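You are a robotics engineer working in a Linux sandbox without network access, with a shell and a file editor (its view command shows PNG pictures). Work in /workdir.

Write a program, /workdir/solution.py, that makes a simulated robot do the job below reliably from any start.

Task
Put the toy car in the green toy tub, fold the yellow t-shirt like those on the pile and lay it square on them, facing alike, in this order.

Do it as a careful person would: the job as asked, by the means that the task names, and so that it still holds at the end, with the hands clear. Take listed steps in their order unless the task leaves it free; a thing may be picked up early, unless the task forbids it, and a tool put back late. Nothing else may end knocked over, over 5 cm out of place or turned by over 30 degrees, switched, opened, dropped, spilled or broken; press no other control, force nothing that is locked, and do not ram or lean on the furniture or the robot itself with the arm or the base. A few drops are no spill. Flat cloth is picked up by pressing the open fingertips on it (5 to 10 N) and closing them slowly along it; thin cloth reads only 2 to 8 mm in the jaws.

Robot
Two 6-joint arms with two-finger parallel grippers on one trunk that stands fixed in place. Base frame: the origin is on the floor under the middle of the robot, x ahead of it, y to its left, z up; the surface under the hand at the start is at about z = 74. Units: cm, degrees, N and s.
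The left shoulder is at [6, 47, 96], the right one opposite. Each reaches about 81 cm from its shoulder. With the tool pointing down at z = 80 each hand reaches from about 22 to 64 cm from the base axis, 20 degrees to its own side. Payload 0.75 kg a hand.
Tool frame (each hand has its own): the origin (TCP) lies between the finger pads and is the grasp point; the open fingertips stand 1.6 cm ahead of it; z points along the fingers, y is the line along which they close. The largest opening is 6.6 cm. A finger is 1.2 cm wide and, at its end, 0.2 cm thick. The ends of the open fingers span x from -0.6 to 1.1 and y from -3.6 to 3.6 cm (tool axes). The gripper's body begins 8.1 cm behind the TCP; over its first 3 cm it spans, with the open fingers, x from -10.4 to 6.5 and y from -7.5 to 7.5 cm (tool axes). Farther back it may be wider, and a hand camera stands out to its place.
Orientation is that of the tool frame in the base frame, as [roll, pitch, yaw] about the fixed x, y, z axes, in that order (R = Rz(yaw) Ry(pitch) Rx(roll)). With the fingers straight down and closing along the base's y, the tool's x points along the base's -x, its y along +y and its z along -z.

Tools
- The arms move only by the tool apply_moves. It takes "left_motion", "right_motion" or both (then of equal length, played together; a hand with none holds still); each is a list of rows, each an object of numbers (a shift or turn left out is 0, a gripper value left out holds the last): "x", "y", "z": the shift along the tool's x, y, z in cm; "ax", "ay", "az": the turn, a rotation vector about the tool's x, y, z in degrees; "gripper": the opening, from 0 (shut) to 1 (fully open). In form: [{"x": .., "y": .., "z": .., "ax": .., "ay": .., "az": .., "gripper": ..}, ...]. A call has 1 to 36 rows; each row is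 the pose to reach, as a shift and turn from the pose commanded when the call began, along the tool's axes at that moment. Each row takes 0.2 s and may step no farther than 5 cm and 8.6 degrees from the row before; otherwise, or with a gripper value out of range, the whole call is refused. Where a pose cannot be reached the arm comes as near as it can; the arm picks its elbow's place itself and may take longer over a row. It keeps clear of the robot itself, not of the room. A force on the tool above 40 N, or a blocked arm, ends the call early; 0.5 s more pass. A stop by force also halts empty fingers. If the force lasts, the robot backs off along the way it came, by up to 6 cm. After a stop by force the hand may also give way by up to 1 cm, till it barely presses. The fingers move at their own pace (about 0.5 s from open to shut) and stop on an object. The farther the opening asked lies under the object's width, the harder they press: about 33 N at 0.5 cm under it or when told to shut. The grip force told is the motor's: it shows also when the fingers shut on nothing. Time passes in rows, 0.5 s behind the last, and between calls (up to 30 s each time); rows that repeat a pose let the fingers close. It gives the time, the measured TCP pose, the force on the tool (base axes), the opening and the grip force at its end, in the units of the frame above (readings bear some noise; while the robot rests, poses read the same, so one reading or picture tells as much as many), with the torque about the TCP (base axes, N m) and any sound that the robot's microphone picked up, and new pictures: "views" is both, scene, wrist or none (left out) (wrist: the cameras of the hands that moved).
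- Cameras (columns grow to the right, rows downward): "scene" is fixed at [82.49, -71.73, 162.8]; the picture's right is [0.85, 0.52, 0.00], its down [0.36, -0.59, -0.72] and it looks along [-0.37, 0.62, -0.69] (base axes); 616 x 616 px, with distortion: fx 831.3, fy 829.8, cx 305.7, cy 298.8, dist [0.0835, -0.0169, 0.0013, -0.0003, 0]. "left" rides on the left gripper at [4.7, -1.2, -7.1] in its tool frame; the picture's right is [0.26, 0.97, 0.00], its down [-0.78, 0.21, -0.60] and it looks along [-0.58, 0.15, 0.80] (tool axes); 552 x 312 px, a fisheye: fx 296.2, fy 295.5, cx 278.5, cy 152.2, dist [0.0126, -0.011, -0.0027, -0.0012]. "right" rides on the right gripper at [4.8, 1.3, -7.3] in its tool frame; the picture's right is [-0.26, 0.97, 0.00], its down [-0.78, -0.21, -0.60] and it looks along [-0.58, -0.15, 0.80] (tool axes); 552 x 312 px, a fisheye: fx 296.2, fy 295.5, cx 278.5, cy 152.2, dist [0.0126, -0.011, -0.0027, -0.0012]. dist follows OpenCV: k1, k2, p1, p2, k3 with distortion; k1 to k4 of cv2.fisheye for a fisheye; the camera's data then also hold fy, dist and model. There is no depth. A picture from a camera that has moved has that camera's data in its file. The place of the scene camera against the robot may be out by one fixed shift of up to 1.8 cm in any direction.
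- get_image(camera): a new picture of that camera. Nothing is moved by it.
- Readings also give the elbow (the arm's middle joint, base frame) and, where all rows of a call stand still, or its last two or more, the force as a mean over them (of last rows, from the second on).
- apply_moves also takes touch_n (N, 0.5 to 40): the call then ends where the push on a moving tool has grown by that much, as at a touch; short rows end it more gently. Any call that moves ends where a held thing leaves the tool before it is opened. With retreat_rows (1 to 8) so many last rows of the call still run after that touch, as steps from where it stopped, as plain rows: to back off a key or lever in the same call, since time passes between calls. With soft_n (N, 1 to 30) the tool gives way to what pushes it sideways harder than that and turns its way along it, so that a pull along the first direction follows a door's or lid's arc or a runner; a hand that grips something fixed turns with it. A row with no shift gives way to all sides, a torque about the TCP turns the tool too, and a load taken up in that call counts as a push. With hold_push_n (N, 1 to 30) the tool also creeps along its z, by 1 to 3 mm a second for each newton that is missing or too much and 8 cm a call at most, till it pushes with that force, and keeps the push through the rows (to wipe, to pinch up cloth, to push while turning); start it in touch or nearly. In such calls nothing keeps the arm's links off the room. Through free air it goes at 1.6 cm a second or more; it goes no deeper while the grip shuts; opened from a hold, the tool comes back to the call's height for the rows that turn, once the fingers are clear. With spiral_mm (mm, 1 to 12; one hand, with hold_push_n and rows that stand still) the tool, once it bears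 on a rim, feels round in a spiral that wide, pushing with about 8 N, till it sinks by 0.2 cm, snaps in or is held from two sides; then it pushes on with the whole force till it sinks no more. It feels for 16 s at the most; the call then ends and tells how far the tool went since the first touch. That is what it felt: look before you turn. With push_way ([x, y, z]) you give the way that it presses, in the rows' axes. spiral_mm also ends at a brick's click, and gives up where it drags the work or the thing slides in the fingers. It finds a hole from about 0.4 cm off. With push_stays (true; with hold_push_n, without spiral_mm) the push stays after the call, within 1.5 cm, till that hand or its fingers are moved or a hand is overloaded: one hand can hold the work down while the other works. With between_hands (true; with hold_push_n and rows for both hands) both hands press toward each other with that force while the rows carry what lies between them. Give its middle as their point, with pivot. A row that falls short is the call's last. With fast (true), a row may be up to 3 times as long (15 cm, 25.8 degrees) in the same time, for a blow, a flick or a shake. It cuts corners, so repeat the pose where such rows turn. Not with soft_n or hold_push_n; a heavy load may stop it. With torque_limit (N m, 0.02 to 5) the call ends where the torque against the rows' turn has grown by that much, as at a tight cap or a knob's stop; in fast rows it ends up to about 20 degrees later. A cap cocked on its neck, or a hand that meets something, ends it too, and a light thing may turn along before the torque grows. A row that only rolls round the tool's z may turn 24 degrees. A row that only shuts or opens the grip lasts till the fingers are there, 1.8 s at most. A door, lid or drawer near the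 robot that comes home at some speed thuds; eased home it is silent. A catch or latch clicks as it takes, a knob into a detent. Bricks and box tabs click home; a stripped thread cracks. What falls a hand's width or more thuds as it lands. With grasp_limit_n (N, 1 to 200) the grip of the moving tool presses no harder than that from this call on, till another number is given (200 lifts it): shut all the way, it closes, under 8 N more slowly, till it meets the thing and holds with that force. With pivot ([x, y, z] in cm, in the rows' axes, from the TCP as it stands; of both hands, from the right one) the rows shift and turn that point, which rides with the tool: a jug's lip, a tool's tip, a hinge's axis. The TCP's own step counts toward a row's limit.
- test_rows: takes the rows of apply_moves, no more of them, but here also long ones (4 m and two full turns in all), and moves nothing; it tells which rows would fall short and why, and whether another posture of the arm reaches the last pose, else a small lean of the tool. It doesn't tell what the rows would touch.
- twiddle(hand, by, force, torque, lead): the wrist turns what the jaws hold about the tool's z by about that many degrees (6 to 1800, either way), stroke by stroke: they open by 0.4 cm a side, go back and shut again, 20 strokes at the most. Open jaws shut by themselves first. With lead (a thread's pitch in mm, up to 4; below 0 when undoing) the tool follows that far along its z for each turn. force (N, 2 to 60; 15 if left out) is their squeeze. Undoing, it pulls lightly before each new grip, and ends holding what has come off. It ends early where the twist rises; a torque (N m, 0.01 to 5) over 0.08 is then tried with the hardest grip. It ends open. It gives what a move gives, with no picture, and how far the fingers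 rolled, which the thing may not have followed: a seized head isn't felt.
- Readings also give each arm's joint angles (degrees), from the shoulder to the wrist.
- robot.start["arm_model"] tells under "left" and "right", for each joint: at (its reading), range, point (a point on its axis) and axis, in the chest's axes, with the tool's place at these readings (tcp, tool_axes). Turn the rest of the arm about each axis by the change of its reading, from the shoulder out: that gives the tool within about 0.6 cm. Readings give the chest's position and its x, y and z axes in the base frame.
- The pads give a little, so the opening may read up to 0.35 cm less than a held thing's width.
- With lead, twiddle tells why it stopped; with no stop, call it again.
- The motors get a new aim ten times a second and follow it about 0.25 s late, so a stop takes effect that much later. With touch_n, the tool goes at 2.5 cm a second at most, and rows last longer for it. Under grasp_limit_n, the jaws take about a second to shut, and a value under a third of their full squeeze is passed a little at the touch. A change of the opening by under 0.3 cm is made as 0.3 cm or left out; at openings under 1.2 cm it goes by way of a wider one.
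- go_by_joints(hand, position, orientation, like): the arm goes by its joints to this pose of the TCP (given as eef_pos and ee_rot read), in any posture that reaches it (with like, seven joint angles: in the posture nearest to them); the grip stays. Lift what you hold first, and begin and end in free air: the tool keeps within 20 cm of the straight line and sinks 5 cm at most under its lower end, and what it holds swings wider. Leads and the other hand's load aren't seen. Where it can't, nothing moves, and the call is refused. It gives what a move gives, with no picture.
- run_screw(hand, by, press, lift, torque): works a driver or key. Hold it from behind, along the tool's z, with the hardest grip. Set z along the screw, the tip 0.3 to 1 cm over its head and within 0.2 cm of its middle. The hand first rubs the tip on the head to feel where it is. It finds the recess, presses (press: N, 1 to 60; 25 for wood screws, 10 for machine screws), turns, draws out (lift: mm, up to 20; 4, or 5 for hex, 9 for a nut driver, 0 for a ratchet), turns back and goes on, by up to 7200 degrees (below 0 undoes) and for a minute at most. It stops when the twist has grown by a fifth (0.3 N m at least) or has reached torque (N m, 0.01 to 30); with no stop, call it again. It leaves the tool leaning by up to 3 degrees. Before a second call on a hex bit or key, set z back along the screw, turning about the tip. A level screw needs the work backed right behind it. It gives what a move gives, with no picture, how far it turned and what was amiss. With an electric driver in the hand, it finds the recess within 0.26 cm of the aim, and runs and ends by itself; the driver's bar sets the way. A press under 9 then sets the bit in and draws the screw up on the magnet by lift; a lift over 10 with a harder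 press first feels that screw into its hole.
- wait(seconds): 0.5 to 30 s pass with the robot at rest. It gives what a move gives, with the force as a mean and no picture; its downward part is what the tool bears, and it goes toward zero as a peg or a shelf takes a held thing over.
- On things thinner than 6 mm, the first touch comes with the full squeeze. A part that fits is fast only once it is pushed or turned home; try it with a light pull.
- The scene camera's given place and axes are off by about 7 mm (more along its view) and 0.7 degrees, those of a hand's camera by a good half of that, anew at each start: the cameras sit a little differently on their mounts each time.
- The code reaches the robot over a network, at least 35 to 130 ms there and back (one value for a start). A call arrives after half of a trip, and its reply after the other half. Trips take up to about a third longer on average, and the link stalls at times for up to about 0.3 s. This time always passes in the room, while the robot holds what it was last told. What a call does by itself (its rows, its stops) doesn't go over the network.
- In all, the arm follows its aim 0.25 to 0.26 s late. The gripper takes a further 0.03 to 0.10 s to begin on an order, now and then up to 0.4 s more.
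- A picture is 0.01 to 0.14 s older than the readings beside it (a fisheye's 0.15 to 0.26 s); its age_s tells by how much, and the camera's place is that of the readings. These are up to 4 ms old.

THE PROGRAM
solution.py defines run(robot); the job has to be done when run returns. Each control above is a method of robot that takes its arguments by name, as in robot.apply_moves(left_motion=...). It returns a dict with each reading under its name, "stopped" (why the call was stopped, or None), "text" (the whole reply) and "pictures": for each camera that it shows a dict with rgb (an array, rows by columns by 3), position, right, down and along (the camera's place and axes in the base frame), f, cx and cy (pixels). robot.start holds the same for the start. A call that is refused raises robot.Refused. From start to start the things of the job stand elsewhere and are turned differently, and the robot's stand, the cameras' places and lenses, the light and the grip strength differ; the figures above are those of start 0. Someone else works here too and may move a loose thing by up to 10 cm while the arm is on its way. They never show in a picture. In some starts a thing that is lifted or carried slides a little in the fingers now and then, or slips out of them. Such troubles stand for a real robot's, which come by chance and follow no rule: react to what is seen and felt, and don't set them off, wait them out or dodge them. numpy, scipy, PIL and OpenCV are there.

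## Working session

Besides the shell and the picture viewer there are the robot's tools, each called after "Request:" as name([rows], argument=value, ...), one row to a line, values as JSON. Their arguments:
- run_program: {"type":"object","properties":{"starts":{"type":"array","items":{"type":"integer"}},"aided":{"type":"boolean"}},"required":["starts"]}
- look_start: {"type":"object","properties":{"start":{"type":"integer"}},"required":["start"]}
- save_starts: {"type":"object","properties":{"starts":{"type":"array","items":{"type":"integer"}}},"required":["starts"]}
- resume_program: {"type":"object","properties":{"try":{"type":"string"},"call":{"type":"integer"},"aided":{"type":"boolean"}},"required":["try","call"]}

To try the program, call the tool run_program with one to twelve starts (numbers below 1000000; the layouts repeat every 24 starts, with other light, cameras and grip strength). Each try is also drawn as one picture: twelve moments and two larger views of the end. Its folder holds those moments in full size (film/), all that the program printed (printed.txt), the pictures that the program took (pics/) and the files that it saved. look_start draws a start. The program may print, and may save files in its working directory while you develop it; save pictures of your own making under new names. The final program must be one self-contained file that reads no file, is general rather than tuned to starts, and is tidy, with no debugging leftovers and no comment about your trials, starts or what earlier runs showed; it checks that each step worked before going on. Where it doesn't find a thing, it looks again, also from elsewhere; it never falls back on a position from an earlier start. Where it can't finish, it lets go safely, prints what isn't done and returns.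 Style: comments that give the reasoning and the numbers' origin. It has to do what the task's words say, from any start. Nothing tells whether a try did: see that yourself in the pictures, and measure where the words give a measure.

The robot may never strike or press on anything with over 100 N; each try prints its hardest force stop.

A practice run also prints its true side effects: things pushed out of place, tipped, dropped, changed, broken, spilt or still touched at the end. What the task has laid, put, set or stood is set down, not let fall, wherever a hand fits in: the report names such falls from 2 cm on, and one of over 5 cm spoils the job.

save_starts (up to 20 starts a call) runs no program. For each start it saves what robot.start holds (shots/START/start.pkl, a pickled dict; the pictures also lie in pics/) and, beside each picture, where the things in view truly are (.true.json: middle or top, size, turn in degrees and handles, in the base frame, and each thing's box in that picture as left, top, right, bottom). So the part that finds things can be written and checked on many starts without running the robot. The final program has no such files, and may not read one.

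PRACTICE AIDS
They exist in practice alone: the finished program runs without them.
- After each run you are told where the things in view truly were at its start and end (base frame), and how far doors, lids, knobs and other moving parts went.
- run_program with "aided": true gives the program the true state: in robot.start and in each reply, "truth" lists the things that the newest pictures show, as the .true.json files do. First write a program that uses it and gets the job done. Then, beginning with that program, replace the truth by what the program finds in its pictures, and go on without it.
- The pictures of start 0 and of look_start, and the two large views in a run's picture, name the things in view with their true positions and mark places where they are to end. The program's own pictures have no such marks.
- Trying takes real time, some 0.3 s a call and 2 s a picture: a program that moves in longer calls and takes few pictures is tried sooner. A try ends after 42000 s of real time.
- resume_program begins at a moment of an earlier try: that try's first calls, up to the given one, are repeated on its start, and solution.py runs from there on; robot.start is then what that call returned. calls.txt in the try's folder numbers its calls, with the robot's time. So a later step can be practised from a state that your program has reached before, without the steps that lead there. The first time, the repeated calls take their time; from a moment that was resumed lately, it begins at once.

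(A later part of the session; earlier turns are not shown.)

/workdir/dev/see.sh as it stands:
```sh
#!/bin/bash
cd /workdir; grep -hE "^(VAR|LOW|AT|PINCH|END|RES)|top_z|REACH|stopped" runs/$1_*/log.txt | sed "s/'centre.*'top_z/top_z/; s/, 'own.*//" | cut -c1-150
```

```bash
cd /workdir && cat dev/tops.py dev/sum.py dev/tz.py dev/fk.sh dev/x/base.py; cat dev/fake.py | head -80
```

```text
import sys,cv2,glob,numpy as np,os
# usage: tops.py run names(comma) height [starts]
run,names,h=sys.argv[1],sys.argv[2].split(','),int(sys.argv[3]); rows=[]
dirs=[f'/workdir/runs/{run}_start{s}' for s in sys.argv[4:]] or sorted(glob.glob(f'/workdir/runs/{run}_start*'),key=lambda d:int(d.split('start')[-1]))
for d in dirs:
    ims=[]
    for f in sorted(glob.glob(d+'/top_*.png')):
        n=os.path.basename(f)[8:-4]
        if n in names:
            im=cv2.imread(f); s=h/im.shape[0]; im=cv2.resize(im,None,fx=s,fy=s,interpolation=cv2.INTER_AREA if s<1 else cv2.INTER_CUBIC)[:h]
            t=d.split('start')[-1]+' '+os.path.basename(f)[4:-4]; cv2.putText(im,t,(2,12),0,.42,(255,255,255),3); cv2.putText(im,t,(2,12),0,.42,(0,0,200),1); ims.append(im)
    if ims: rows.append(np.hstack(ims))
W=max(r.shape[1] for r in rows); per=max(1,int(os.environ.get('W',1500))//W)
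rows=[cv2.copyMakeBorder(r,0,0,0,W-r.shape[1],0) for r in rows]
while len(rows)%per: rows.append(np.zeros_like(rows[0]))
cv2.imwrite('/workdir/dev/s.jpg',np.vstack([np.hstack(rows[i:i+per]) for i in range(0,len(rows),per)]),[1,88])
import sys,glob,re,ast
keys=sys.argv[2].split(',')
for d in sorted(glob.glob(f'/workdir/runs/{sys.argv[1]}_start*'),key=lambda d:int(d.split('start')[-1])):
    L=open(d+'/log.txt').read().split('\n'); g=lambda k:[l[len(k):].strip() for l in L if l.startswith(k)]
    P=ast.literal_eval(g('PARAMS')[0]) if g('PARAMS') else {}; tz=re.findall(r"TRUTH yellow.*'top_z': ([\d.]+)",'\n'.join(L))
    pk=[re.search(r'size (\S+) (\S+)',l).groups() for l in g('PACKET')]
    print('%3s'%d.split('start')[-1],' '.join('%s=%g'%(k,round(P[k],1)) for k in keys if k in P),'| p',' '.join(l.split()[-2] for l in g('PINCH')),'| slid',*g('SLID'),'| pk',*(pk[0] if pk else ()),'n%d'%len(pk),
          '|',re.sub(r'\s+',' ',' '.join(g('RESULT'))).replace('corners ','').replace('size','s').replace(', ',','),'top',*tz[-1:],'REACH'*any('REACH' in l for l in L),*g('NOT DONE'))
import sys,glob,re
for d in sorted(glob.glob(f'/workdir/runs/{sys.argv[1]}_start*'),key=lambda d:int(d.split('start')[-1])):
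    out=[]; last=''
    for l in open(d+'/log.txt'):
        if l.startswith(('TRACK','STRIP','PACKET')): last=l[0]
        m=re.search(r"TRUTH yellow t-shirt \{'centre': \[[^,]*, [^,]*, ([\d.]+)\].*'top_z': ([\d.]+)",l)
        if m and last:
            c,t=float(m[1]),float(m[2]); b=78.2 if c>78 else 74; out.append('%s%.1f/%.1f'%(last,t-b,c-b))
    print(d.split('start')[-1],' '.join(out))
#!/bin/bash
# dry run of solution.py on the given layouts (default all), in parallel; prints warnings and chosen log lines
L=${L:-$(seq 0 23)}
echo $L | tr ' ' '\n' | xargs -P $(nproc) -I{} sh -c 'FK=/tmp/fk/{} OMP_NUM_THREADS=1 OPENBLAS_NUM_THREADS=1 python3 /workdir/dev/fake.py {} > /tmp/fk/out{}.txt 2>&1'
for n in $L; do echo "$(tail -4 /tmp/fk/out$n.txt | tr '\n' ' ') $(grep -hE "${1:-NOT DONE}" /tmp/fk/$n/log.txt 2>/dev/null | tr '\n' ' ')" | cut -c1-260; done

# ---------------------------------------------------------------- experiment harness (dev only)
import base64, os
class Proxy:
    def __init__(s, robot, first): s._r, s.start = robot, first
    def __getattr__(s, k): return getattr(s._r, k)
def restore(robot):
    global left, right, scene, job
    take(robot.start); st = pickle.loads(base64.b64decode(STATE)); px = Proxy(robot, st['first'])
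    left, right, scene = Arm(px, 'left'), Arm(px, 'right'), SceneCamera(px)
    r = robot.wait(seconds=.5)
    for arm in (left, right): arm.reply = r; arm.aim = arm.reading(); arm.fault = np.array(st['fault'][arm.side], float); arm.grip = min(1, r[arm.side + '_opening'] / 6.5)
    job = ShirtJob(right, scene, Frame(st['shirt'][:2], st['shirt'][2])); job.pile = Frame(st['pile'][:2], st['pile'][2])
    log('RESUME', robot.start.get('time'), r['time']); return r['time'] - .5
def snap(name, point, radius=17, cams=('scene', 'left')):
    for cam in cams:
        v = {'scene': scene, 'left': left, 'right': right}[cam].picture(); pos, ax = v.camera()
        f = unit(point - pos); rt = unit(np.cross(f, UP)); dn = np.cross(f, rt); u, w = np.meshgrid(*[np.linspace(-radius, radius, 300)] * 2)
        cv2.imwrite('top_%03d_%s.png' % (len(LOG), name), cv2.remap(v.rgb, v.pixels(point + u[..., None] * rt + w[..., None] * dn), None, cv2.INTER_CUBIC)[..., ::-1])
def observer(point, where):
    f = unit(point - where); sight = unit(-left.lens); off = np.degrees(np.arctan2(-sight[0], sight[2]))
    left.travel((np.array(where, float), tool(azimuth(f), np.degrees(np.arccos(-f[2])) - off)), opening=JAWS)
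def top(name, frame, z, box=(-6, 30, -18, 18), marks=()):
    v = right.look(frame.at((box[0] + box[1]) / 2, 0, z), frame.yaw, 40 if box[1] < 40 else 50, 5 if box[1] < 40 else 12); dev_top(name, v, frame, box, z, .12, marks)
    t = TRUTH.get('yellow t-shirt'); log('TOP', name, 'top_z', t['top_z'], 'centre', frame.local(t['centre']), t['centre'][2], 'neck', frame.local(t['neck']), t['neck'][2], 'own', np.c_[frame.local(t['own_corners']), np.array(t['own_corners'])[:, 2]].round(1).tolist(), 'corners', frame.local(t['corners']).round(1).tolist()); return v
"""kinematic stand-in with flat drawings of the things: checks that the program runs and its rows are legal"""
import pickle,sys,json,os,numpy as np,cv2
from scipy.spatial.transform import Rotation as Rot
PILES={3: (45.0, -66.0, 18.9), 5: (50.7, -63.5, 18.6), 10: (45.8, -66.8, -4.6), 11: (47.6, -73.6, 27.7), 12: (40.0, -51.2, -20.0), 16: (41.4, -64.3, -5), 22: (49.7, -69.2, 13), 2: (36.4, -68.0, -5.6), 8: (37.1, -62.3, 0), 9: (43.1, -59.9, -13), 0: (47.1, -66.6, -18.0), 23: (42.2, -67.8, -21), 13: (41.0, -63.6, 15.3), 14: (50.0, -62.2, 13.3), 4: (49.5, -59.2, -5.6), 1: (51.3, -60.0, 9.0), 17: (52.3, -63.6, 7.4), 6: (51.6,-71.6,7.7), 7: (57.3,-56.2,4.8), 15: (42.8,-59.7,4.1), 18: (42.2,-60.2,14.6), 19: (44.8,-66.5,-12.9), 20: (48.8,-54.1,3.1), 21: (41.7,-54.5,19.6)}
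class Fake:
    class Refused(Exception): pass
    def __init__(s,n,G):
        s.G=G; s.start=pickle.load(open(f'/workdir/shots/{n}/start.pkl','rb')); T={}
        for c in('scene','left','right'):
            for t in json.load(open(f'/workdir/shots/{n}/pics/000_{c}.true.json'))['things']: T[t['name']]=t
        F=G['Frame']; t=T['yellow t-shirt']; c=np.array(t['own_corners'])[:,:2]; o=(c[0]+c[1])/2; s.shirt=F(o,G['azimuth'](np.array(t['neck'][:2])-o))
        s.car=F(T['toy car']['centre'],T['toy car']['yaw']); s.tub=F(T['green toy tub']['centre'],T['green toy tub']['yaw']); p=PILES.get(n,(48,-67,10)); s.pile=F(p,p[2])
        s.s=dict(s.start); s.t=0; s.stage=0; s.rel={}; s.cams=s.start['pictures']; s.rays={}; s.held=None
        for h in('left','right'):
            p,R=s.pose(h); c=s.cams[h]; s.rel[h]=(R.inv().apply(c['position']-p),R.inv().apply([c['right'],c['down'],c['along']]))
        s.start=dict(s.start,pictures={c:s.get_image(c)['pictures'][c] for c in s.cams})
    def pose(s,h): return np.array(s.s[h+'_eef_pos']),Rot.from_euler('xyz',s.s[h+'_ee_rot'],degrees=True)
    def apply_moves(s,**k):
        for h in('left','right'):
            rows=k.get(h+'_motion')
            if not rows: continue
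            assert len(rows)<=36; n=len(rows)
            p0,R0=s.pose(h); d0=np.zeros(3);r0=Rot.identity(); was=s.s[h+'_opening']; tips=[]
            for r in rows:
                d=np.array([r.get(a,0) for a in'xyz']); q=Rot.from_rotvec(np.radians([r.get(a,0) for a in('ax','ay','az')]))
                assert np.linalg.norm(d-d0)<=5 and np.degrees((r0.inv()*q).magnitude())<=8.6,(d,d0); d0,r0=d,q
                assert 0<=r['gripper']<=1; s.s[h+'_opening']=max(.6 if h=='right' else 2.5,r['gripper']*6.6); s.s[h+'_grasp_force']=30.*(r['gripper']==0)
                tips.append((p0+R0.apply(d)+(R0*q).apply([0,0,1.6]),(R0*q).as_matrix()))
            bad=[i for i,t in enumerate(tips) if not s.arms[h].reaches(*t,59.6) and not 116<s.arms[h].posture(*t)[0][2]<123]
            if bad: print('  !! reach',h,round(s.t),bad,np.round(tips[bad[0]][0]),np.round(s.arms[h].posture(*tips[bad[0]])[0]))
            s.s[h+'_eef_pos']=list(p0+R0.apply(d0)); s.s[h+'_ee_rot']=list((R0*r0).as_euler('xyz',degrees=True)); F=s.G['Frame']; tip=tips[-1][0]
            if 'hold_push_n' in k and was>6 and s.s[h+'_opening']>6 and tip[2]<77:
                q=(R0*r0*R0.inv()).as_rotvec()[2]; t0=p0+R0.apply([0,0,1.6]); s.shirt=F(tip+Rot.from_rotvec([0,0,q]).apply(np.append(s.shirt.origin,t0[2])-t0),s.shirt.yaw+np.degrees(q))
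            if h=='left' and was==2.5 and s.s[h+'_opening']>3: s.car=F(tip,s.tub.yaw)
            if h=='right' and was==.6 and s.s[h+'_opening']>2:
                s.stage+=1
                if s.stage==5: s.shirt=s.shirt.moved(s.shirt.local(tip)[0]-36+32,0)
                if s.stage==6: s.shirt=s.pile
        s.t+=.2*n+.6; s.s.update(time=round(s.t,1),stopped=None,text=''); return dict(s.s)
    def get_image(s,camera):
        G=s.G; c=dict(s.cams[camera])
        if camera!='scene':
            p,R=s.pose(camera); c['position']=p+R.apply(s.rel[camera][0]); c['right'],c['down'],c['along']=R.apply(s.rel[camera][1])
        class O: fault=np.zeros(6)
        v=G['View'](c,O,np.eye(6)); im=np.zeros_like(c['rgb']); im[:]=(170,135,92); S=G['SHIRT']; rect=lambda l,w:np.array([(-l,-w),(l,-w),(l,w),(-l,w),(-l,-w)])/2
        shape=[S,np.vstack([[(0,0),(0,-8),(10,-9)],S[2:]]),np.vstack([[(0,0),(0,-9),(43,-9)],S[6:]]),np.vstack([[(0,0),(0,-9),(43,-9)],S[6:-2],[(10,9),(0,8),(0,0)]]),np.vstack([[(0,0),(0,-9),(43,-9)],S[6:14],[(43,9),(0,9),(0,0)]]),G["FOLDED"]][min(s.stage,5)]
        for fr,ch,z,col in((s.pile,G['FOLDED'],77.7,(65,85,120)),(s.shirt,shape,74.3 if s.stage<6 else 79.2,(180,140,48)),(s.tub,rect(15,10),78.3,(80,125,30)),(s.car,rect(8.8,2.8),76.7,(130,45,38))):
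            pts=np.vstack([np.linspace(fr.at(*a,z),fr.at(*b,z),30) for a,b in zip(ch,ch[1:])]); uv=v.pixels(pts); uv=uv[uv[:,0]>-999]
            if len(uv)>3: cv2.fillPoly(im,[np.round(uv*16).astype(np.int32)],col,cv2.LINE_AA,4)
        if camera!='scene':
            for f in([(178,120),(186,140),(165,312),(0,312),(0,215)],[(360,72),(552,105),(552,312),(455,312),(362,100)]):
                f=np.array(f,np.int32)
                if camera=='left': f[:,0]=552-f[:,0]
                cv2.fillPoly(im,[f],(48,44,42))
        c['rgb']=im; return dict(stopped=None,text='',pictures={camera:c})
if __name__=='__main__':
    D=os.environ.get('FK','/tmp/fk'); os.makedirs(D,exist_ok=True); os.chdir(D); src=open('/workdir/solution.py').read()
    for n in sys.argv[1:]:
        g={}; exec(compile(src,'/workdir/solution.py','exec'),g); f=Fake(int(n),g); f.arms={h:g['Arm'](f,h) for h in('left','right')}; g['run'](f); print(n,'t',round(f.t),'stage',f.stage)
```

```bash
cd /workdir && dev/see.sh 042; N=own,slid,grip,mid,end,side python3 dev/row.py 300 5 042; cat dev/row.py
```

```text
RESUME 231.9 233.0
VARIANT {'tilt': 55, 'still': 0.6, 'under': 1.5, 'lift': 0.25, 'far': -8, 'stroke': [(1.5, -4, -8.5, 5.6)]}
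LOW [0.07 1.19] 0.03
LOW [-0.22 -0.71] 0.0
PINCH 0.62 20.7
AT [ 0.07 -2.46]
END off [ 0.1  -5.52] 7.48 0.59
  TRUTH yellow t-shirt {top_z': 82.6
RESULT [-0.24  0.79] 0.0 size 21.27 20.01 corners [[-0.1, 0.2], [-0.1, 1.8], [-0.6, 0.2], [-0.6, 1.8]]
LOW stroke 5.88 [2.3, -0.5, 3.5]
LOW stroke [ 1.73 -7.51] 5.48 [-11.0, 5.8, 1.5]
  TRUTH yellow t-shirt {top_z': 82.0
RESULT [ 0.18 -0.52] 1.0 size 21.64 19.27 corners [[-0.5, 1.3], [-0.2, -0.1], [0.2, 1.0], [-0.2, 0.3]]
import sys,cv2,glob,numpy as np,os
# row.py height cols run1 run2 ... : all top_*.png of these runs, a new row per run
h,cols=int(sys.argv[1]),int(sys.argv[2]); rows=[]; only=os.environ.get('N','').split(',') if os.environ.get('N') else None
for r in sys.argv[3:]:
  for d in sorted(glob.glob(f'/workdir/runs/{r}*' if '_' not in r else f'/workdir/runs/{r}')):
    ims=[]
    for f in sorted(glob.glob(d+'/top_*.png')):
        if only and os.path.basename(f)[8:-4] not in only: continue
        im=cv2.imread(f); im=cv2.resize(im,(h,h),interpolation=cv2.INTER_AREA); t=os.path.basename(d).replace('start','')+' '+os.path.basename(f)[4:-4]
        cv2.putText(im,t,(2,12),0,.42,(255,255,255),3); cv2.putText(im,t,(2,12),0,.42,(0,0,200),1); ims.append(im)
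    while len(ims)%cols and not os.environ.get('F'): ims.append(np.zeros((h,h,3),np.uint8))
    rows+=ims
while len(rows)%cols: rows.append(np.zeros((h,h,3),np.uint8))
cv2.imwrite('/workdir/dev/s.jpg',np.vstack([np.hstack(rows[i:i+cols]) for i in range(0,len(rows),cols)]),[1,88])
```

View /workdir/dev/s.jpg

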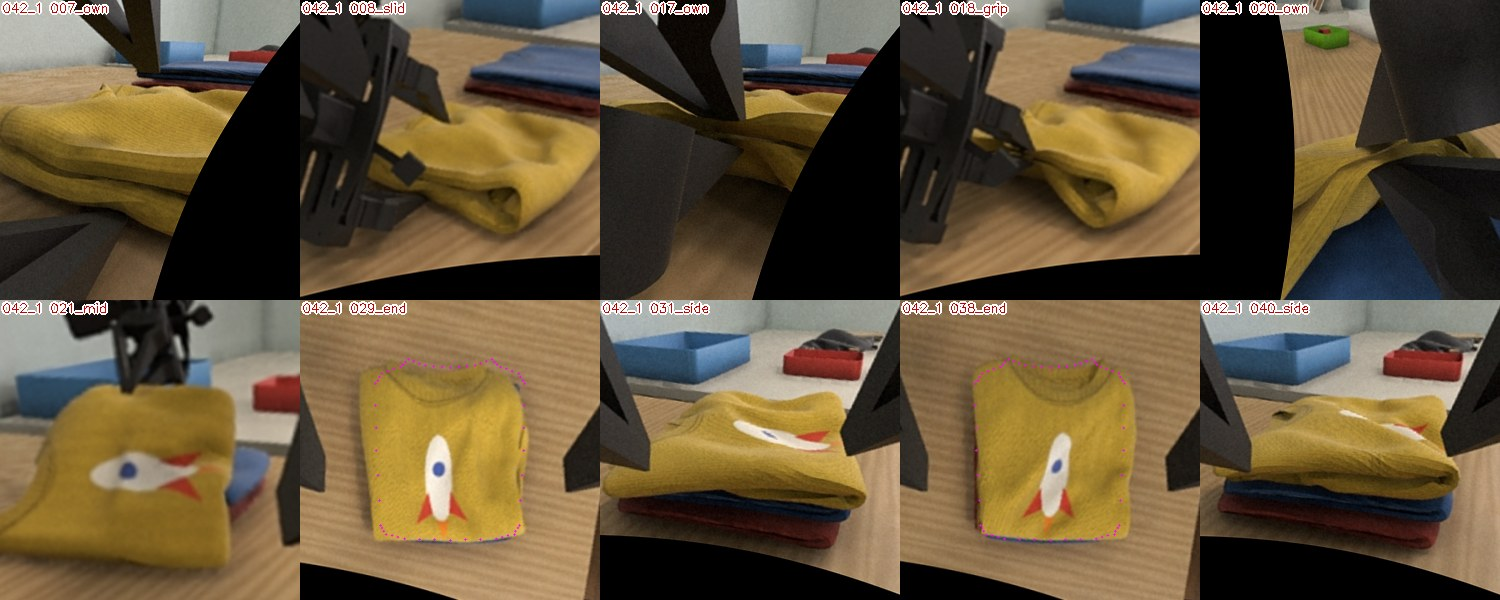

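```bash
cd /workdir && grep -HE "^[0-9]+ " runs/0{27,37,39}_start*/log.txt | grep -vE " [0-9.]+  $" | grep -E "[a-z]{4,} *(REACH)?$|[a-z]{3} " | grep -E "op [0-9.]+ [0-9.]+ [a-zA-Z]" | sed -E 's/runs\///; s/\/log.txt//; s/ \[[^]]*\] err \[[^]]*\]//' | awk '{print}' | grep -v descend | cut -c1-170 | head -60; ls runs/039_start0; cat runs/039_start0/calls.txt | head -5
```

```text
027_start4:91 pinch<fold_hem r 179.0 F [-0.5, -0.7, -0.2] op 0.54 23.8 stopped in row 1 (right hand): the held thing left the tool; the commanded pose  
calls.txt
film
film.png
log.txt
pics
printed.txt
solution.py
top_016_tub.png
top_018_car.png
top_032_tub.png
top_037_pile.png
top_039_side-1.png
top_049_side-1.png
top_061_side-1.png
top_063_side1.png
top_073_side1.png
top_085_side1.png
top_087_strip.png
top_099_pile.png
top_101_packet.png
top_109_lined.png
top_122_laid.png
top_123_end.png
top_125_side.png
1 1.6 s apply_moves
2 1.7 s get_image
3 3.9 s apply_moves
4 4.0 s get_image
5 6.6 s apply_moves
```

```bash
cd /workdir && for d in runs/0{11,27,37,39}_start*; do echo "$(basename $d): tubs $(grep -c ^TUB $d/log.txt) cars $(grep -c '^CAR' $d/log.txt) $(grep -E '^CAR|^TUB' $d/log.txt | sed -E 's/ +/ /g; s/\] .*/]/' | tr '\n' ' ') $(grep -E '^TRACK' $d/log.txt | head -1| sed -E 's/ +/ /g') $(grep -E '^CALIB' $d/log.txt | sed -E 's/.*\] \[([^]]*)\] ([-0-9.]*)$/\1 \2/')"; done | cut -c1-230 | tail -38; grep -ihE "slip|slid|moved|someone" runs/0{27,37,39}_start*/printed.txt | head
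```

```text
011_start5: tubs 2 cars 1 TUB [63.99 23.96] CAR [46.5 13.18] TUB [63. 24.2]  TRACK [ 34.39 -22.78] 8.02 0.87 CALIB [0.2 0.4 0.5 0.4 0.7 0.5 0.5 0.4 0.4] [-0.2 -0.3 -0.1  2.4  1.4  0.6  0.6  0.3 -0.2 -0.5 -0.2 -0.  -0.1  0.1
011_start8: tubs 2 cars 1 TUB [48.86 13.32] CAR [29.22 6.98] TUB [48.92 13.3 ]  TRACK [ 23.91 -28.86] 8.93 0.83 CALIB [0.8 0.2 0.4 0.4 0.5 0.4 0.4 0.5 0.4] [-0.6 -0.3 -0.1  1.1  0.5  2.2 -0.1 -0.  -0.   0.2 -0.4  0.  -0.   0.1
027_start0: tubs 2 cars 1 TUB [56.64 14.78] CAR [35.95 4.88] TUB [56.66 14.62]  TRACK [ 29.25 -27.61] 7.29 0.84 CALIB [0.3 0.3 0.4 0.4 0.4 0.4 0.2 0.6 0.6] [ 0.8 -0.3 -0.2 -3.5  1.2 -0.7 -0.1  0.1 -0.2 -0.  -0.4 -0.   0.1 -0.2
027_start1: tubs 2 cars 1 TUB [64.45 18.35] CAR [44.5 14.8] TUB [64.3 18.45]  TRACK [ 33.31 -23.99] 9.75 0.85 CALIB [0.4 0.3 0.5 0.4 0.5 0.5 0.4 0.4 0.5] [ 0.7 -0.5 -0.1 -3.  -0.9 -0.4 -0.3  0.3 -0.  -0.2 -0.2 -0.1  0.1  0.
027_start10: tubs 2 cars 1 TUB [53.77 12.54] CAR [38.54 15.04] TUB [53.7 12.56]  TRACK [ 35.97 -29.8 ] 8.51 0.86 CALIB [0.4 0.3 0.4 0.3 0.5 0.5 0.6 0.6 0.4] [ 0.4 -0.5  0.3 -1.9  3.1  2.7  0.2  0.2 -0.2 -0.3  0.   0.  -0.  -0.3
027_start11: tubs 2 cars 1 TUB [55.03 9.45] CAR [41.34 -6.11] TUB [54.99 9.53]  TRACK [ 23.07 -34.28] 7.09 0.85 CALIB [0.3 0.2 0.4 0.4 0.4 0.4 0.3 0.5 0.6] [ 0.  -0.1 -0.2 -2.1 -1.3 -0.8  0.1  0.2 -0.2  0.1 -0.3 -0.  -0.1  0.2
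027_start12: tubs 2 cars 1 TUB [49.73 28.93] CAR [36.78 17.88] TUB [49.74 28.9 ]  TRACK [ 23.96 -19.01] 9.29 0.87 CALIB [0.4 0.4 0.4 0.5 0.6 0.4 0.4 0.4 0.3] [-0.4 -0.  -0.1  2.3  1.1 -0.5  0.4  0.3 -0.5 -0.2 -0.2 -0.   0.  -0.
027_start13: tubs 3 cars 2 TUB [49.59 12.07] CAR [36.28 13.82] TUB [49.62 12.05] CAR [40.25 19.81] TUB [49.61 12.03]  TRACK [ 23.41 -28.03] 7.36 0.83 CALIB [0.5 0.3 0.6 0.4 0.6 0.5 0.4 0.3 0.4] [ 0.2  0.1  0.4 -2.3  1.1  0.6  0.6 
027_start14: tubs 2 cars 1 TUB [45.84 10.22] CAR [32.86 9.51] TUB [45.85 10.25]  TRACK [ 33.82 -28.54] 7.65 0.85 CALIB [0.3 0.3 0.5 0.4 0.5 0.4 0.5 0.4 1. ] [ 0.9 -0.1 -0.5 -3.6 -0.8  1.2  0.  -0.3 -0.   0.1 -0.3  0.1 -0.  -0.
027_start17: tubs 2 cars 1 TUB [48.88 10.79] CAR [36.65 15.76] TUB [48.91 10.78]  TRACK [ 32.1 -29.35] 11.14 0.91 CALIB [0.5 0.4 0.5 0.4 0.6 0.4 0.5 0.5 0.5] [-0.3 -0.5  0.5  1.3 -1.1 -0.1  0.7  0.3 -0.2 -0.2 -0.  -0.  -0.1  0.3
027_start2: tubs 3 cars 2 TUB [47.39 14.17] CAR [34.24 4.89] TUB [47.39 14.15] CAR [35.09 5.08] TUB [47.35 14.15]  TRACK [ 25.27 -30.73] 10.77 0.83 CALIB [0.4 0.4 0.4 0.4 0.5 0.4 0.3 0.4 0.3] [-0.1 -0.2 -0.5 -0.5 -1.8  1.   0.   0
027_start3: tubs 2 cars 1 TUB [43.14 8.87] CAR [22.5 -2.94] TUB [43.19 8.83]  TRACK [ 24.37 -27.95] 8.61 0.85 CALIB [0.4 0.3 0.5 0.4 0.4 0.4 0.4 0.4 0.5] [-0.4 -0.1  0.   2.2  3.9 -2.4  0.   0.3  0.  -0.1 -0.4 -0.1  0.  -0.2
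027_start4: tubs 2 cars 1 TUB [48.05 12.65] CAR [31.22 11.34] TUB [48.08 12.62]  TRACK [ 29.12 -24.58] 8.9 0.85 CALIB [0.4 0.3 0.4 0.3 0.3 0.3 0.5 0.5 0.4] [-0.3 -0.4 -0.5  0.4 -0.1 -3.  -0.1  0.1  0.   0.  -0.3 -0.1 -0.1 -0.1
027_start5: tubs 2 cars 1 TUB [64.09 23.96] CAR [46.46 13.25] TUB [63.2 24.1]  TRACK [ 34.28 -23.43] 8.58 0.87 CALIB [0.2 0.4 0.5 0.5 0.8 0.5 0.5 0.5 0.4] [-0.2 -0.3  0.2  2.3  1.   0.6  0.6  0.2 -0.1 -0.5 -0.2 -0.  -0.1  0.1
037_start12: tubs 2 cars 1 TUB [49.79 28.94] CAR [36.77 17.91] TUB [49.79 28.96]  TRACK [ 25.1 -16.73] 7.3 0.67 CALIB [0.3 0.3 0.4 0.4 0.5 0.4 0.3 0.3 0.4] [-0.3 -0.  -0.1  2.3  1.  -0.5  0.3  0.3 -0.4 -0.1 -0.1 -0.   0.  -0.
037_start15: tubs 3 cars 2 TUB [46.14 15.93] CAR [33.02 16.62] TUB [46.18 15.99] CAR [35.81 25.35] TUB [46.15 15.91]  TRACK [ 30.06 -21.67] 6.97 0.72 CALIB [0.5 0.4 0.4 0.4 0.5 0.4 0.4 0.5 0.5] [ 0.4 -0.2  0.  -1.9  0.1 -0.8  0.1 
037_start16: tubs 2 cars 1 TUB [56.1 10.59] CAR [36.41 7.14] TUB [56.3 10.6]  TRACK [ 24.99 -31.61] 7.17 0.72 CALIB [0.4 0.3 0.4 0.4 0.5 0.3 0.4 0.4 0.5] [-0.4 -0.2  0.   1.1  2.7  2.2  0.  -0.2  0.2  0.3 -0.4  0.1  0.  -0.3
037_start18: tubs 2 cars 1 TUB [61.29 23.2 ] CAR [37.74 12.52] TUB [61.18 23.26]  TRACK [ 30.06 -21.75] 7.25 0.74 CALIB [0.3 0.3 0.4 0.4 0.6 0.3 0.4 0.4 0.5] [-0.1 -0.4  0.3  1.  -0.3 -2.2  0.2 -0.   0.   0.2  0.1 -0.  -0.   0.2
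037_start19: tubs 2 cars 1 TUB [56.21 13.77] CAR [33.51 13.76] TUB [56.2 13.83]  TRACK [ 31.71 -25.02] 6.29 0.7 CALIB [0.3 0.4 0.6 0.4 0.5 0.4 0.4 0.5 0.5] [-0.2 -0.4  0.5  0.9  1.8 -2.3  0.4 -0.  -0.2 -0.1 -0.2 -0.  -0.  -0.2
037_start20: tubs 2 cars 1 TUB [58.77 25.03] CAR [41.76 21.96] TUB [58.81 25.03]  TRACK [ 35.27 -21.34] 7.35 0.68 CALIB [0.3 0.3 0.3 0.4 0.5 0.3 0.5 0.4 0.6] [-0.5 -0.5  0.2  3.3  2.3 -0.9  0.   0.  -0.   0.2 -0.6 -0.  -0.   0.2
037_start21: tubs 2 cars 1 TUB [49.19 27.86] CAR [33.21 9.4 ] TUB [49.18 27.84]  TRACK [ 24.91 -16.21] 6.48 0.76 CALIB [0.5 0.4 0.4 0.4 0.6 0.6 0.4 0.4 0.4] [ 0.5 -0.3  0.3 -3.2  1.9 -1.7 -0.8 -0.1  0.2 -0.1 -0.2 -0.1  0.1 -0.2
037_start23: tubs 2 cars 1 TUB [49.28 14.49] CAR [34.04 3.2 ] TUB [49.2 14.5]  TRACK [ 24.73 -28.12] 10.45 0.71 CALIB [0.3 0.4 0.4 0.3 0.6 0.4 0.4 0.6 0.4] [-0.8 -0.3 -0.6  3.5  1.7 -1.4 -0.2  0.1  0.1 -0.2 -0.1 -0.  -0.1 -0.2
037_start3: tubs 2 cars 1 TUB [43.18 8.92] CAR [22.52 -2.95] TUB [43.28 8.87]   CALIB [0.5 0.4 0.5 0.3 0.4 0.3 0.4 0.3 0.5] [-0.1  0.1  0.   2.3  3.7 -2.1  0.   0.3 -0.1 -0.2 -0.4 -0.1 -0.  -0.2
037_start6: tubs 2 cars 1 TUB [48.68 -1.16] CAR [37.36 13.68] TUB [48.62 -1.09]  TRACK [ 36.09 -30.35] 6.88 0.65 CALIB [0.8 0.4 0.4 0.5 0.6 0.5 0.7 0.6 0.7] [-0.7 -0.6  0.5  2.4  1.9  4.5  0.4  0.5 -0.4 -0.3  0.   0.   0.1  0.3
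037_start7: tubs 2 cars 1 TUB [49.63 20.48] CAR [36.68 20.35] TUB [49.64 20.5 ]  TRACK [ 34.96 -21.56] 6.35 0.79 CALIB [0.5 0.3 0.5 0.4 0.7 0.3 0.4 0.5 0.5] [ 0.9 -0.5  0.1 -4.6  0.3 -1.2 -0.4  0.1  0.1 -0.1 -0.5 -0.1  0.1 -0.2
037_start8: tubs 2 cars 1 TUB [48.93 13.33] CAR [29.24 7.01] TUB [48.96 13.28]  TRACK [ 25. -26.7] 6.95 0.72 CALIB [0.8 0.2 0.4 0.3 0.5 0.4 0.3 0.4 0.3] [-0.6 -0.4 -0.1  1.1  0.4  2.2 -0.1 -0.1 -0.   0.1 -0.4  0.   0.   0.1
039_start0: tubs 2 cars 1 TUB [56.66 14.62] CAR [35.96 4.89] TUB [56.7 14.7]  TRACK [ 30.02 -26.75] 6.72 0.72 CALIB [0.3 0.3 0.3 0.4 0.5 0.4 0.3 0.5 0.4] [ 0.8 -0.2 -0.4 -3.5  1.4 -0.6 -0.1  0.  -0.2 -0.1 -0.4 -0.   0.1 -0.2
039_start1: tubs 2 cars 1 TUB [64.45 18.35] CAR [44.63 14.73] TUB [64.04 18.42]  TRACK [ 33.85 -21.43] 6.95 0.74 CALIB [0.4 0.3 0.4 0.6 0.5 0.4 0.4 0.4 0.4] [ 0.7 -0.7 -0.4 -3.  -0.4 -0.4 -0.3  0.3 -0.1 -0.2 -0.2 -0.1  0.1  0.
039_start11: tubs 2 cars 1 TUB [55.01 9.47] CAR [41.31 -6.1 ] TUB [54.92 9.58]  TRACK [ 23.95 -32.48] 5.8 0.7 CALIB [0.3 0.2 0.4 0.4 0.4 0.4 0.3 0.5 0.5] [ 0.  -0.1 -0.1 -2.1 -1.4 -0.8  0.1  0.2 -0.2  0.1 -0.3 -0.  -0.1  0.2
039_start12: tubs 2 cars 1 TUB [49.78 28.91] CAR [36.82 17.88] TUB [49.77 28.93]  TRACK [ 25.22 -16.72] 7.33 0.67 CALIB [0.3 0.3 0.5 0.5 0.4 0.4 0.5 0.3 0.3] [-0.3 -0.4  0.1  2.4  0.9 -0.5  0.3  0.3 -0.1  0.  -0.  -0.   0.  -0.
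039_start17: tubs 2 cars 1 TUB [48.94 10.67] CAR [36.64 15.67] TUB [48.97 10.7 ]  TRACK [ 32.91 -28.37] 10.72 0.69 CALIB [0.5 0.4 0.4 0.4 0.5 0.4 0.6 0.5 0.5] [-0.4 -0.5  0.3  1.2 -0.9 -0.1  0.7  0.3 -0.1 -0.2 -0.1 -0.  -0.1  0.3
039_start2: tubs 2 cars 1 TUB [47.39 14.13] CAR [34.26 4.92] TUB [47.38 14.12]  TRACK [ 26.17 -28.78] 9.0 0.71 CALIB [0.4 0.4 0.4 0.3 0.4 0.4 0.4 0.5 0.4] [-0.2 -0.2 -0.4 -0.5 -1.9  0.8  0.   0.2  0.1  0.2  0.1 -0.  -0.1  0.2
039_start21: tubs 2 cars 1 TUB [49.14 27.86] CAR [33.24 9.35] TUB [49.16 27.82]  TRACK [ 24.87 -16.24] 6.37 0.64 CALIB [0.5 0.4 0.5 0.5 0.6 0.5 0.4 0.4 0.3] [ 0.5  0.   0.1 -3.2  2.  -1.7 -0.7 -0.   0.1 -0.1 -0.3 -0.1  0.1 -0.2
039_start22: tubs 2 cars 1 TUB [57.2 10.7] CAR [34.6 0.04] TUB [57.2 10.7]  TRACK [ 30.07 -27.52] 7.03 0.7 CALIB [0.3 0.2 0.3 0.4 0.4 0.4 0.4 0.4 0.5] [-0.2 -0.  -0.9  0.1 -1.6 -0.9 -0.   0.  -0.   0.3  0.  -0.  -0.2 -0.1
039_start3: tubs 2 cars 1 TUB [43.21 8.87] CAR [22.57 -2.74] TUB [43.2 8.88]  TRACK [ 25. -26.4] 7.64 0.7 CALIB [0.4 0.4 0.4 0.4 0.3 0.4 0.4 0.4 0.4] [-0.1  0.2 -0.   2.2  3.7 -2.2  0.   0.3 -0.  -0.2 -0.4 -0.1 -0.  -0.2
039_start5: tubs 2 cars 1 TUB [64.05 23.92] CAR [46.47 13.21] TUB [63.2 24.2]  TRACK [ 35.24 -21.5 ] 7.23 0.68 CALIB [0.2 0.4 0.5 0.5 0.6 0.4 0.5 0.4 0.5] [-0.1 -0.2  0.2  2.4  0.9  0.6  0.6  0.2 -0.2 -0.5 -0.3 -0.  -0.1  0.1
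039_start6: tubs 2 cars 1 TUB [48.67 -1.15] CAR [37.35 13.69] TUB [48.5 -0.9]  TRACK [ 36.04 -30.38] 6.96 0.68 CALIB [0.8 0.4 0.4 0.5 0.7 0.5 0.7 0.5 0.6] [-0.6 -0.6  0.4  2.4  2.   4.5  0.4  0.5 -0.3 -0.3  0.   0.   0.1  0.3
039_start7: tubs 2 cars 1 TUB [49.62 20.45] CAR [36.69 20.25] TUB [49.65 20.48]  TRACK [ 34.97 -21.59] 6.43 0.79 CALIB [0.4 0.3 0.6 0.5 0.6 0.3 0.3 0.5 0.5] [ 0.8 -0.6  0.2 -4.7  0.4 -1.3 -0.4  0.2  0.1 -0.1 -0.5 -0.1  0.1 -0.2
```

```bash
cd /workdir && python3 dev/sum.py 039 ha,ht,hd,hh,gd,back | cut -c1-250; python3 dev/sum.py 037 ha,ht,hd,hh | cut -c1-130; grep -h STRIP runs/039_start*/log.txt | cut -c1-140
```

```text
  0 ha=2.4 ht=5 hd=4.6 hh=9.3 gd=2 back=1.5 | p 0.3 0.35 0.35 0.3 0.62 0.54 | slid 0.25 | pk 22.67 17.51 n3 | [ 0.44 -0.03] 7.0 s 21.44 19.29 [[-2.0,1.9],[0.4,-0.8],[1.3,-0.7],[-1.1,1.8]] top 82.3 
  1 ha=1.8 ht=0 hd=5.1 hh=9.4 gd=2.6 back=2.2 | p 0.34 0.34 0.34 0.36 0.48 0.66 | slid -0.5 | pk 22.36 18.04 n3 | [-0.65 0.13] 2.5 s 21.15 20.33 [[-0.2,1.5],[0.7,0.8],[-0.6,0.6],[-1.5,1.7]] top 82.9 
  2 ha=1.9 ht=5 hd=4.8 hh=8.3 gd=2.6 back=1.5 | p 0.32 0.32 0.3 0.35 0.38 0.78 | slid 0.16 | pk 23.14 17.94 n3 | [ 0.59 -0.04] -1.5 s 21.58 18.65 [[-0.6,0.1],[-1.1,0.6],[0.1,0.6],[0.6,-0.0]] top 84.1 
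  3 ha=1.8 ht=5 hd=5.1 hh=8.1 gd=2 back=2.2 | p 0.35 0.52 0.29 0.32 0.58 0.78 | slid -1.06 | pk 22.5 17.98 n3 | [ 0.25 -0.87] -1.5 s 22.23 19.68 [[0.1,1.4],[-0.4,0.3],[0.1,2.0],[0.6,-0.3]] top 81.5 REACH
  5 ha=2.1 ht=0 hd=4.6 hh=9.2 gd=2.6 back=2.2 | p 0.37 0.35 0.31 0.33 0.51 0.88 | slid -1.47 | pk 21.39 18.27 n4 | [ 1.12 -0.82] -7.0 s 21.7 19.22 [[-0.2,0.0],[-2.5,1.0],[-0.3,2.7],[2.1,-1.6]] top 83.6 
  6 ha=1.9 ht=0 hd=5 hh=7.1 gd=2 back=1.5 | p 0.33 0.33 0.29 0.33 0.62 0.75 | slid -0.76 | pk 22.37 18.69 n3 | [ 0.5 -0.88] -2.0 s 21.24 19.91 [[-0.5,1.5],[-1.2,0.4],[-0.2,2.2],[0.5,-0.3]] top 82.6 
  7 ha=2 ht=5 hd=4.4 hh=9.5 gd=2 back=2.2 | p 0.36 0.29 0.34 0.58 0.49 0.52 | slid -1.44 | pk 22.12 18.37 n3 | [0.32 0.11] 2.0 s 21.11 19.38 [[-1.1,0.9],[-0.4,0.4],[0.2,0.2],[-0.5,1.2]] top 82.4 
 11 ha=2.3 ht=5 hd=5 hh=9 gd=2.6 back=2.2 | p 0.33 0.33 0.31 0.34 0.72 0.61 | slid -1.27 | pk 21.93 17.75 n3 | [0.15 0.51] -1.0 s 20.86 18.61 [[-0.6,-0.4],[-0.9,1.0],[-0.6,-0.0],[-0.3,0.6]] top 82.1 
 12 ha=1.6 ht=0 hd=5 hh=6.9 gd=2 back=1.5 | p 0.33 0.16 0.25 0.23 0.29 0.33 0.33 0.42 0.79 | slid -0.04 | pk 23.27 18.23 n3 | [-0.51 0.33] 7.5 s 21.39 19.14 [[-1.1,1.6],[1.4,-0.6],[0.3,-1.2],[-2.2,2.2]] top 83.4 
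 17 ha=1.6 ht=5 hd=5 hh=8.8 gd=2 back=1.5 | p 0.32 0.35 0.32 0.26 0.32 0.61 0.77 | slid 0.18 | pk 23.22 17.41 n3 | [ 0.1 -0.42] -2.0 s 21.87 19.1 [[0.2,0.6],[-0.5,0.5],[-0.3,1.3],[0.4,-0.3]] top 83.1 
 21 ha=1.8 ht=0 hd=4.2 hh=7.1 gd=2.6 back=2.2 | p 0.33 0.33 0.27 0.62 | slid -3.4 | pk 22.93 32.19 n4 |  top 78.8  the right hand doesn't reach [ 27. -19.  77.]
 22 ha=1.6 ht=5 hd=4.4 hh=6.9 gd=2.6 back=1.5 | p 0.28 0.36 0.2 0.28 0.32 0.64 0.68 | slid -0.15 | pk 22.58 17.49 n4 | [ 0.58 -1.12] 2.0 s 20.99 18.89 [[-1.4,1.9],[-0.8,-1.0],[0.4,1.2],[-0.3,-0.3]] top 82.2 
  3 ha=2 ht=0 hd=4.3 hh=4 | p  | slid | pk n0 |  top 74.8  the left hand can't look at [22. -3. 77.]
  6 ha=1.6 ht=0 hd=4.2 hh=4 | p 0.33 0.33 0.31 0.31 0.53 0.79 | slid 5.2 | pk 25.23 17.63 n3 | [ 0.44 -0.29] 1.0 s 22.66 19.66 [[-
  7 ha=1.7 ht=5 hd=3.6 hh=9 | p 0.31 0.31 0.31 0.29 0.5 0.65 | slid -0.7 | pk 22.36 18.14 n4 | [-0.05 0.46] -1.0 s 21.76 18.84 [[0
  8 ha=1.7 ht=5 hd=3.9 hh=6.5 | p 0.32 0.32 0.32 0.56 0.59 0.77 | slid 2.35 | pk 24.4 17.02 n3 | [-0.56 -0.5 ] 5.0 s 22.83 19.5 [[
 12 ha=1.1 ht=0 hd=4.2 hh=4 | p 0.35 0.3 0.29 0.33 0.39 0.36 0.7 | slid 2.99 | pk 24.2 18.79 n6 | [0.64 0.31] 8.5 s 22.35 19.88 [[
 15 ha=1.7 ht=5 hd=3.5 hh=4 | p 0.32 0.32 0.32 0.35 0.23 0.43 1.04 | slid 0.45 | pk 23.23 17.95 n3 | [ 0.46 -0.32] 2.0 s 22.46 20.
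 16 ha=2.1 ht=0 hd=4 hh=6.5 | p 0.34 0.32 0.29 0.35 0.55 0.57 | slid -0.01 | pk 21.9 17.39 n3 | [-0.03 -0.55] 1.5 s 21.65 19.61 [[
 18 ha=1.8 ht=5 hd=3.9 hh=6.5 | p 0.3 0.32 0.3 0.28 0.33 0.6 | slid -0.01 | pk 23.28 17.76 n3 | [-0.44 -0.94] 1.5 s 22.1 19.44 [[0
 19 ha=1.5 ht=5 hd=3.5 hh=6.5 | p 0.33 0.37 0.33 0.33 0.44 0.7 | slid 0.24 | pk 21.99 18.34 n3 | [-0.84 0.04] 7.0 s 21.03 20.09 [[
 20 ha=1.5 ht=0 hd=4.3 hh=4 | p 0.34 0.34 0.32 0.36 0.59 0.83 | slid -2.2 | pk 22.14 19.03 n3 | [-0.28 -1.01] 0.5 s 21.31 20.12 [[
 21 ha=1.4 ht=0 hd=3.4 hh=4 | p 0.35 0.33 0.31 0.3 0.42 0.38 0.72 | slid 2.67 | pk 22.9 17.7 n4 | [-1.53 1.16] 13.0 s 21.86 18.59 
 23 ha=1.8 ht=0 hd=3.6 hh=6.5 | p 0.32 0.32 0.32 0.29 0.32 0.65 | slid 1.05 | pk 22.39 18.04 n3 | [-0.63 -0.7 ] 3.5 s 21.5 19.83 [
STRIP [ 28.06 -27.74] 4.63 neck 42.22 width [14.0, 14.8, 15.6, 16.3, 16.7, 16.9, 17.0, 17.3, 17.5, 17.4]
STRIP [ 31.34 -29.59] 0.79 neck 42.26 width [15.7, 16.5, 17.1, 17.5, 17.6, 17.8, 18.0, 17.9, 17.6, 16.9]
STRIP [ 22.28 -31.66] 3.63 neck 42.49 width [15.5, 16.0, 16.5, 16.9, 17.2, 17.4, 17.5, 17.5, 17.8, 17.9]
STRIP [ 26.59 -31.81] 4.48 neck 42.74 width [15.4, 15.9, 16.5, 16.8, 17.2, 17.3, 17.5, 17.6, 17.7, 17.7]
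STRIP [ 22.58 -17.74] 3.3 neck 42.22 width [15.5, 16.1, 16.6, 17.2, 17.5, 17.4, 16.9, 17.3, 17.9, 18.4]
STRIP [ 26.75 -18.25] 4.33 neck 42.29 width [15.5, 16.0, 16.6, 17.2, 17.5, 17.4, 17.0, 17.1, 17.9, 18.3]
STRIP [ 31.33 -29.22] 9.91 neck 42.22 width [14.0, 15.0, 15.9, 16.7, 17.1, 17.4, 17.3, 17.0, 17.1, 17.0]
STRIP [ 24.19 -29.19] 7.3 neck 42.51 width [15.1, 16.1, 17.0, 17.6, 17.9, 17.8, 17.8, 17.7, 17.8, 17.9]
STRIP [ 27.08 -29.35] 8.47 neck 42.55 width [15.0, 16.1, 17.0, 17.7, 17.8, 17.9, 17.8, 17.7, 17.7, 17.8]
STRIP [ 23.42 -18.4 ] -8.76 neck 42.54 width [15.3, 16.6, 17.8, 19.5, 21.2, 22.8, 27.6, 30.4, 33.1, 33.0]
STRIP [ 26.09 -18.5 ] -8.12 neck 42.7 width [15.6, 16.6, 17.8, 19.6, 21.1, 22.2, 27.5, 30.1, 32.8, 31.0]
STRIP [ 27.61 -26.93] 4.17 neck 42.38 width [14.1, 14.9, 16.0, 16.5, 16.3, 15.8, 15.7, 16.5, 17.2, 17.4]
STRIP [ 23.01 -27.06] 8.76 neck 42.27 width [14.0, 15.3, 16.3, 16.9, 17.0, 17.2, 17.3, 17.6, 17.7, 17.7]
STRIP [ 27.46 -26.96] 9.96 neck 42.56 width [14.1, 15.5, 16.4, 17.0, 17.2, 17.2, 17.3, 17.6, 17.8, 17.8]
STRIP [ 33.68 -33.38] 7.17 neck 42.45 width [15.1, 15.8, 16.4, 17.2, 17.7, 18.0, 18.2, 18.0, 18.1, 17.9]
STRIP [ 33.7  -30.87] 5.83 neck 42.48 width [14.0, 14.8, 15.8, 16.6, 17.2, 17.6, 17.6, 17.5, 17.5, 18.2]
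STRIP [ 33.66 -33.07] 3.39 neck 42.24 width [15.9, 16.4, 17.4, 18.0, 18.0, 18.1, 18.3, 18.3, 18.3, 18.0]
```

```bash
cd /workdir && for s in 0 1 2 3 5 6 7 11 12 17 22; do echo "$s $(grep 'TRUTH folded blue' runs/039_start$s/log.txt | sed -E "s/.*'centre': (\[[^]]*\]).*'yaw': ([-0-9.]*).*/\1 \2/" | uniq | tr '\n' ' ') $(grep -E 'ROLLS|END off' runs/039_start$s/log.txt | tr '\n' ' ') $(grep -oE "'ze': [0-9.]+|'z3': [0-9.]+|'D': [0-9]+" runs/039_start$s/log.txt | tr '\n' ' ')"; done; grep -B3 -A3 REACH runs/039_start3/log.txt | cut -c1-200; W=1500 python3 dev/tops.py 039 lined,end,side 166
```

```text
0 [47.9, -66.8, 77.1] -109.0  ROLLS [-35, 10, 55, 55, 55, 55, 55] END off [ 1.65 -5.63] 6.76 0.51  'D': 25 'z3': 10 'ze': 8.5 
1 [52.0, -59.9, 77.1] -82.0  ROLLS [-35, 10, 55, 55, 54, 35, 45] END off [ 0.08 -4.47] 7.27 0.64  'D': 25 'z3': 11 'ze': 8.5 
2 [37.0, -67.7, 77.1] -96.0  ROLLS [-35, 10, 55, 55, 55, 55, 55] END off [ 1.55 -5.54] 7.06 0.68  'D': 23 'z3': 11 'ze': 8.5 
3 [44.7, -66.3, 77.1] -72.0  ROLLS [-35, 10, 55, 55, 55, 34, 41] END off [ 1.32 -5.16] 7.67 0.7  'D': 23 'z3': 10 'ze': 7.5 
5 [50.6, -63.3, 77.1] -72.0  ROLLS [-35, 10, 55, 55, 40, 22, 29] END off [ 1.35 -4.38] 7.24 0.77  'D': 23 'z3': 11 'ze': 8.5 
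6 [51.7, -72.1, 77.1] -83.0  ROLLS [-35, 10, 55, 48, 24, 6, 11] END off [ 1.22 -6.01] 7.48 0.66  'D': 25 'z3': 11 'ze': 8.5 
7 [58.2, -56.0, 77.1] -86.0 [57.0, -59.1, 77.1] -89.0  ROLLS [-35, 10, 55, 55, 47, 25, 36] END off [ 0.79 -4.89] 6.85 0.49  'D': 25 'z3': 11 'ze': 7.5 
11 [48.4, -73.4, 77.1] -63.0 [49.4, -75.2, 77.1] -64.0  ROLLS [-35, 10, 55, 43, 21, 4, 9] END off [ 0.92 -4.32] 6.7 0.6  'D': 23 'z3': 10 'ze': 7.5 
12 [40.0, -51.6, 77.1] -111.0  ROLLS [-35, 10, 55, 55, 55, 55, 55] END off [ 0.77 -6.1 ] 7.51 0.73  'D': 23 'z3': 11 'ze': 8.5 
17 [52.7, -63.4, 77.1] -83.0 [52.7, -63.5, 77.1] -84.0  ROLLS [-35, 10, 55, 55, 46, 24, 30] END off [ 0.64 -5.69] 7.38 0.7  'D': 23 'z3': 10 'ze': 8.5 
22 [49.7, -69.2, 77.1] -77.0  ROLLS [-35, 10, 55, 54, 33, 14, 18] END off [ 0.8  -5.16] 6.58 0.64  'D': 25 'z3': 10 'ze': 8.5 
64 lift<pinch r 122.2 [ 57.4 -46.2  75.7] err [-0.3  0.7 -0.8] F [9.4, 0.5, -2.9] op 0.52 4.1  
65 lift<pinch r 128.0 [ 57.4 -46.2  75.7] err [-0.3  0.6 -0.8] F [6.8, 0.0, 0.1] op 0.52 3.7  
PINCH 0.52 3.7
66 lead<turn_sleeve r 133.4 [ 57.5 -19.4  77.8] err [ 0.5 -0.7  0.8] F [2.2, 2.7, 2.2] op 0.32 32.7  REACH
67 lead<turn_sleeve r 134.2 [ 57.5 -19.4  77.8] err [ 0.5 -0.4  0.2] F [9.6, 8.8, 2.3] op 0.32 32.9  
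68 let_go<turn_sleeve r 135.6 [ 57.5 -19.4  77.8] err [ 0.4 -0.4  0.2] F [-1.3, -5.0, 6.0] op 3.02 0.2  
69 let_go<turn_sleeve r 137.2 [ 55.2 -16.7  83.3] err [-0.2  0.  -1.6] F [10.6, 14.0, -9.1] op 3.02 0.1  
```

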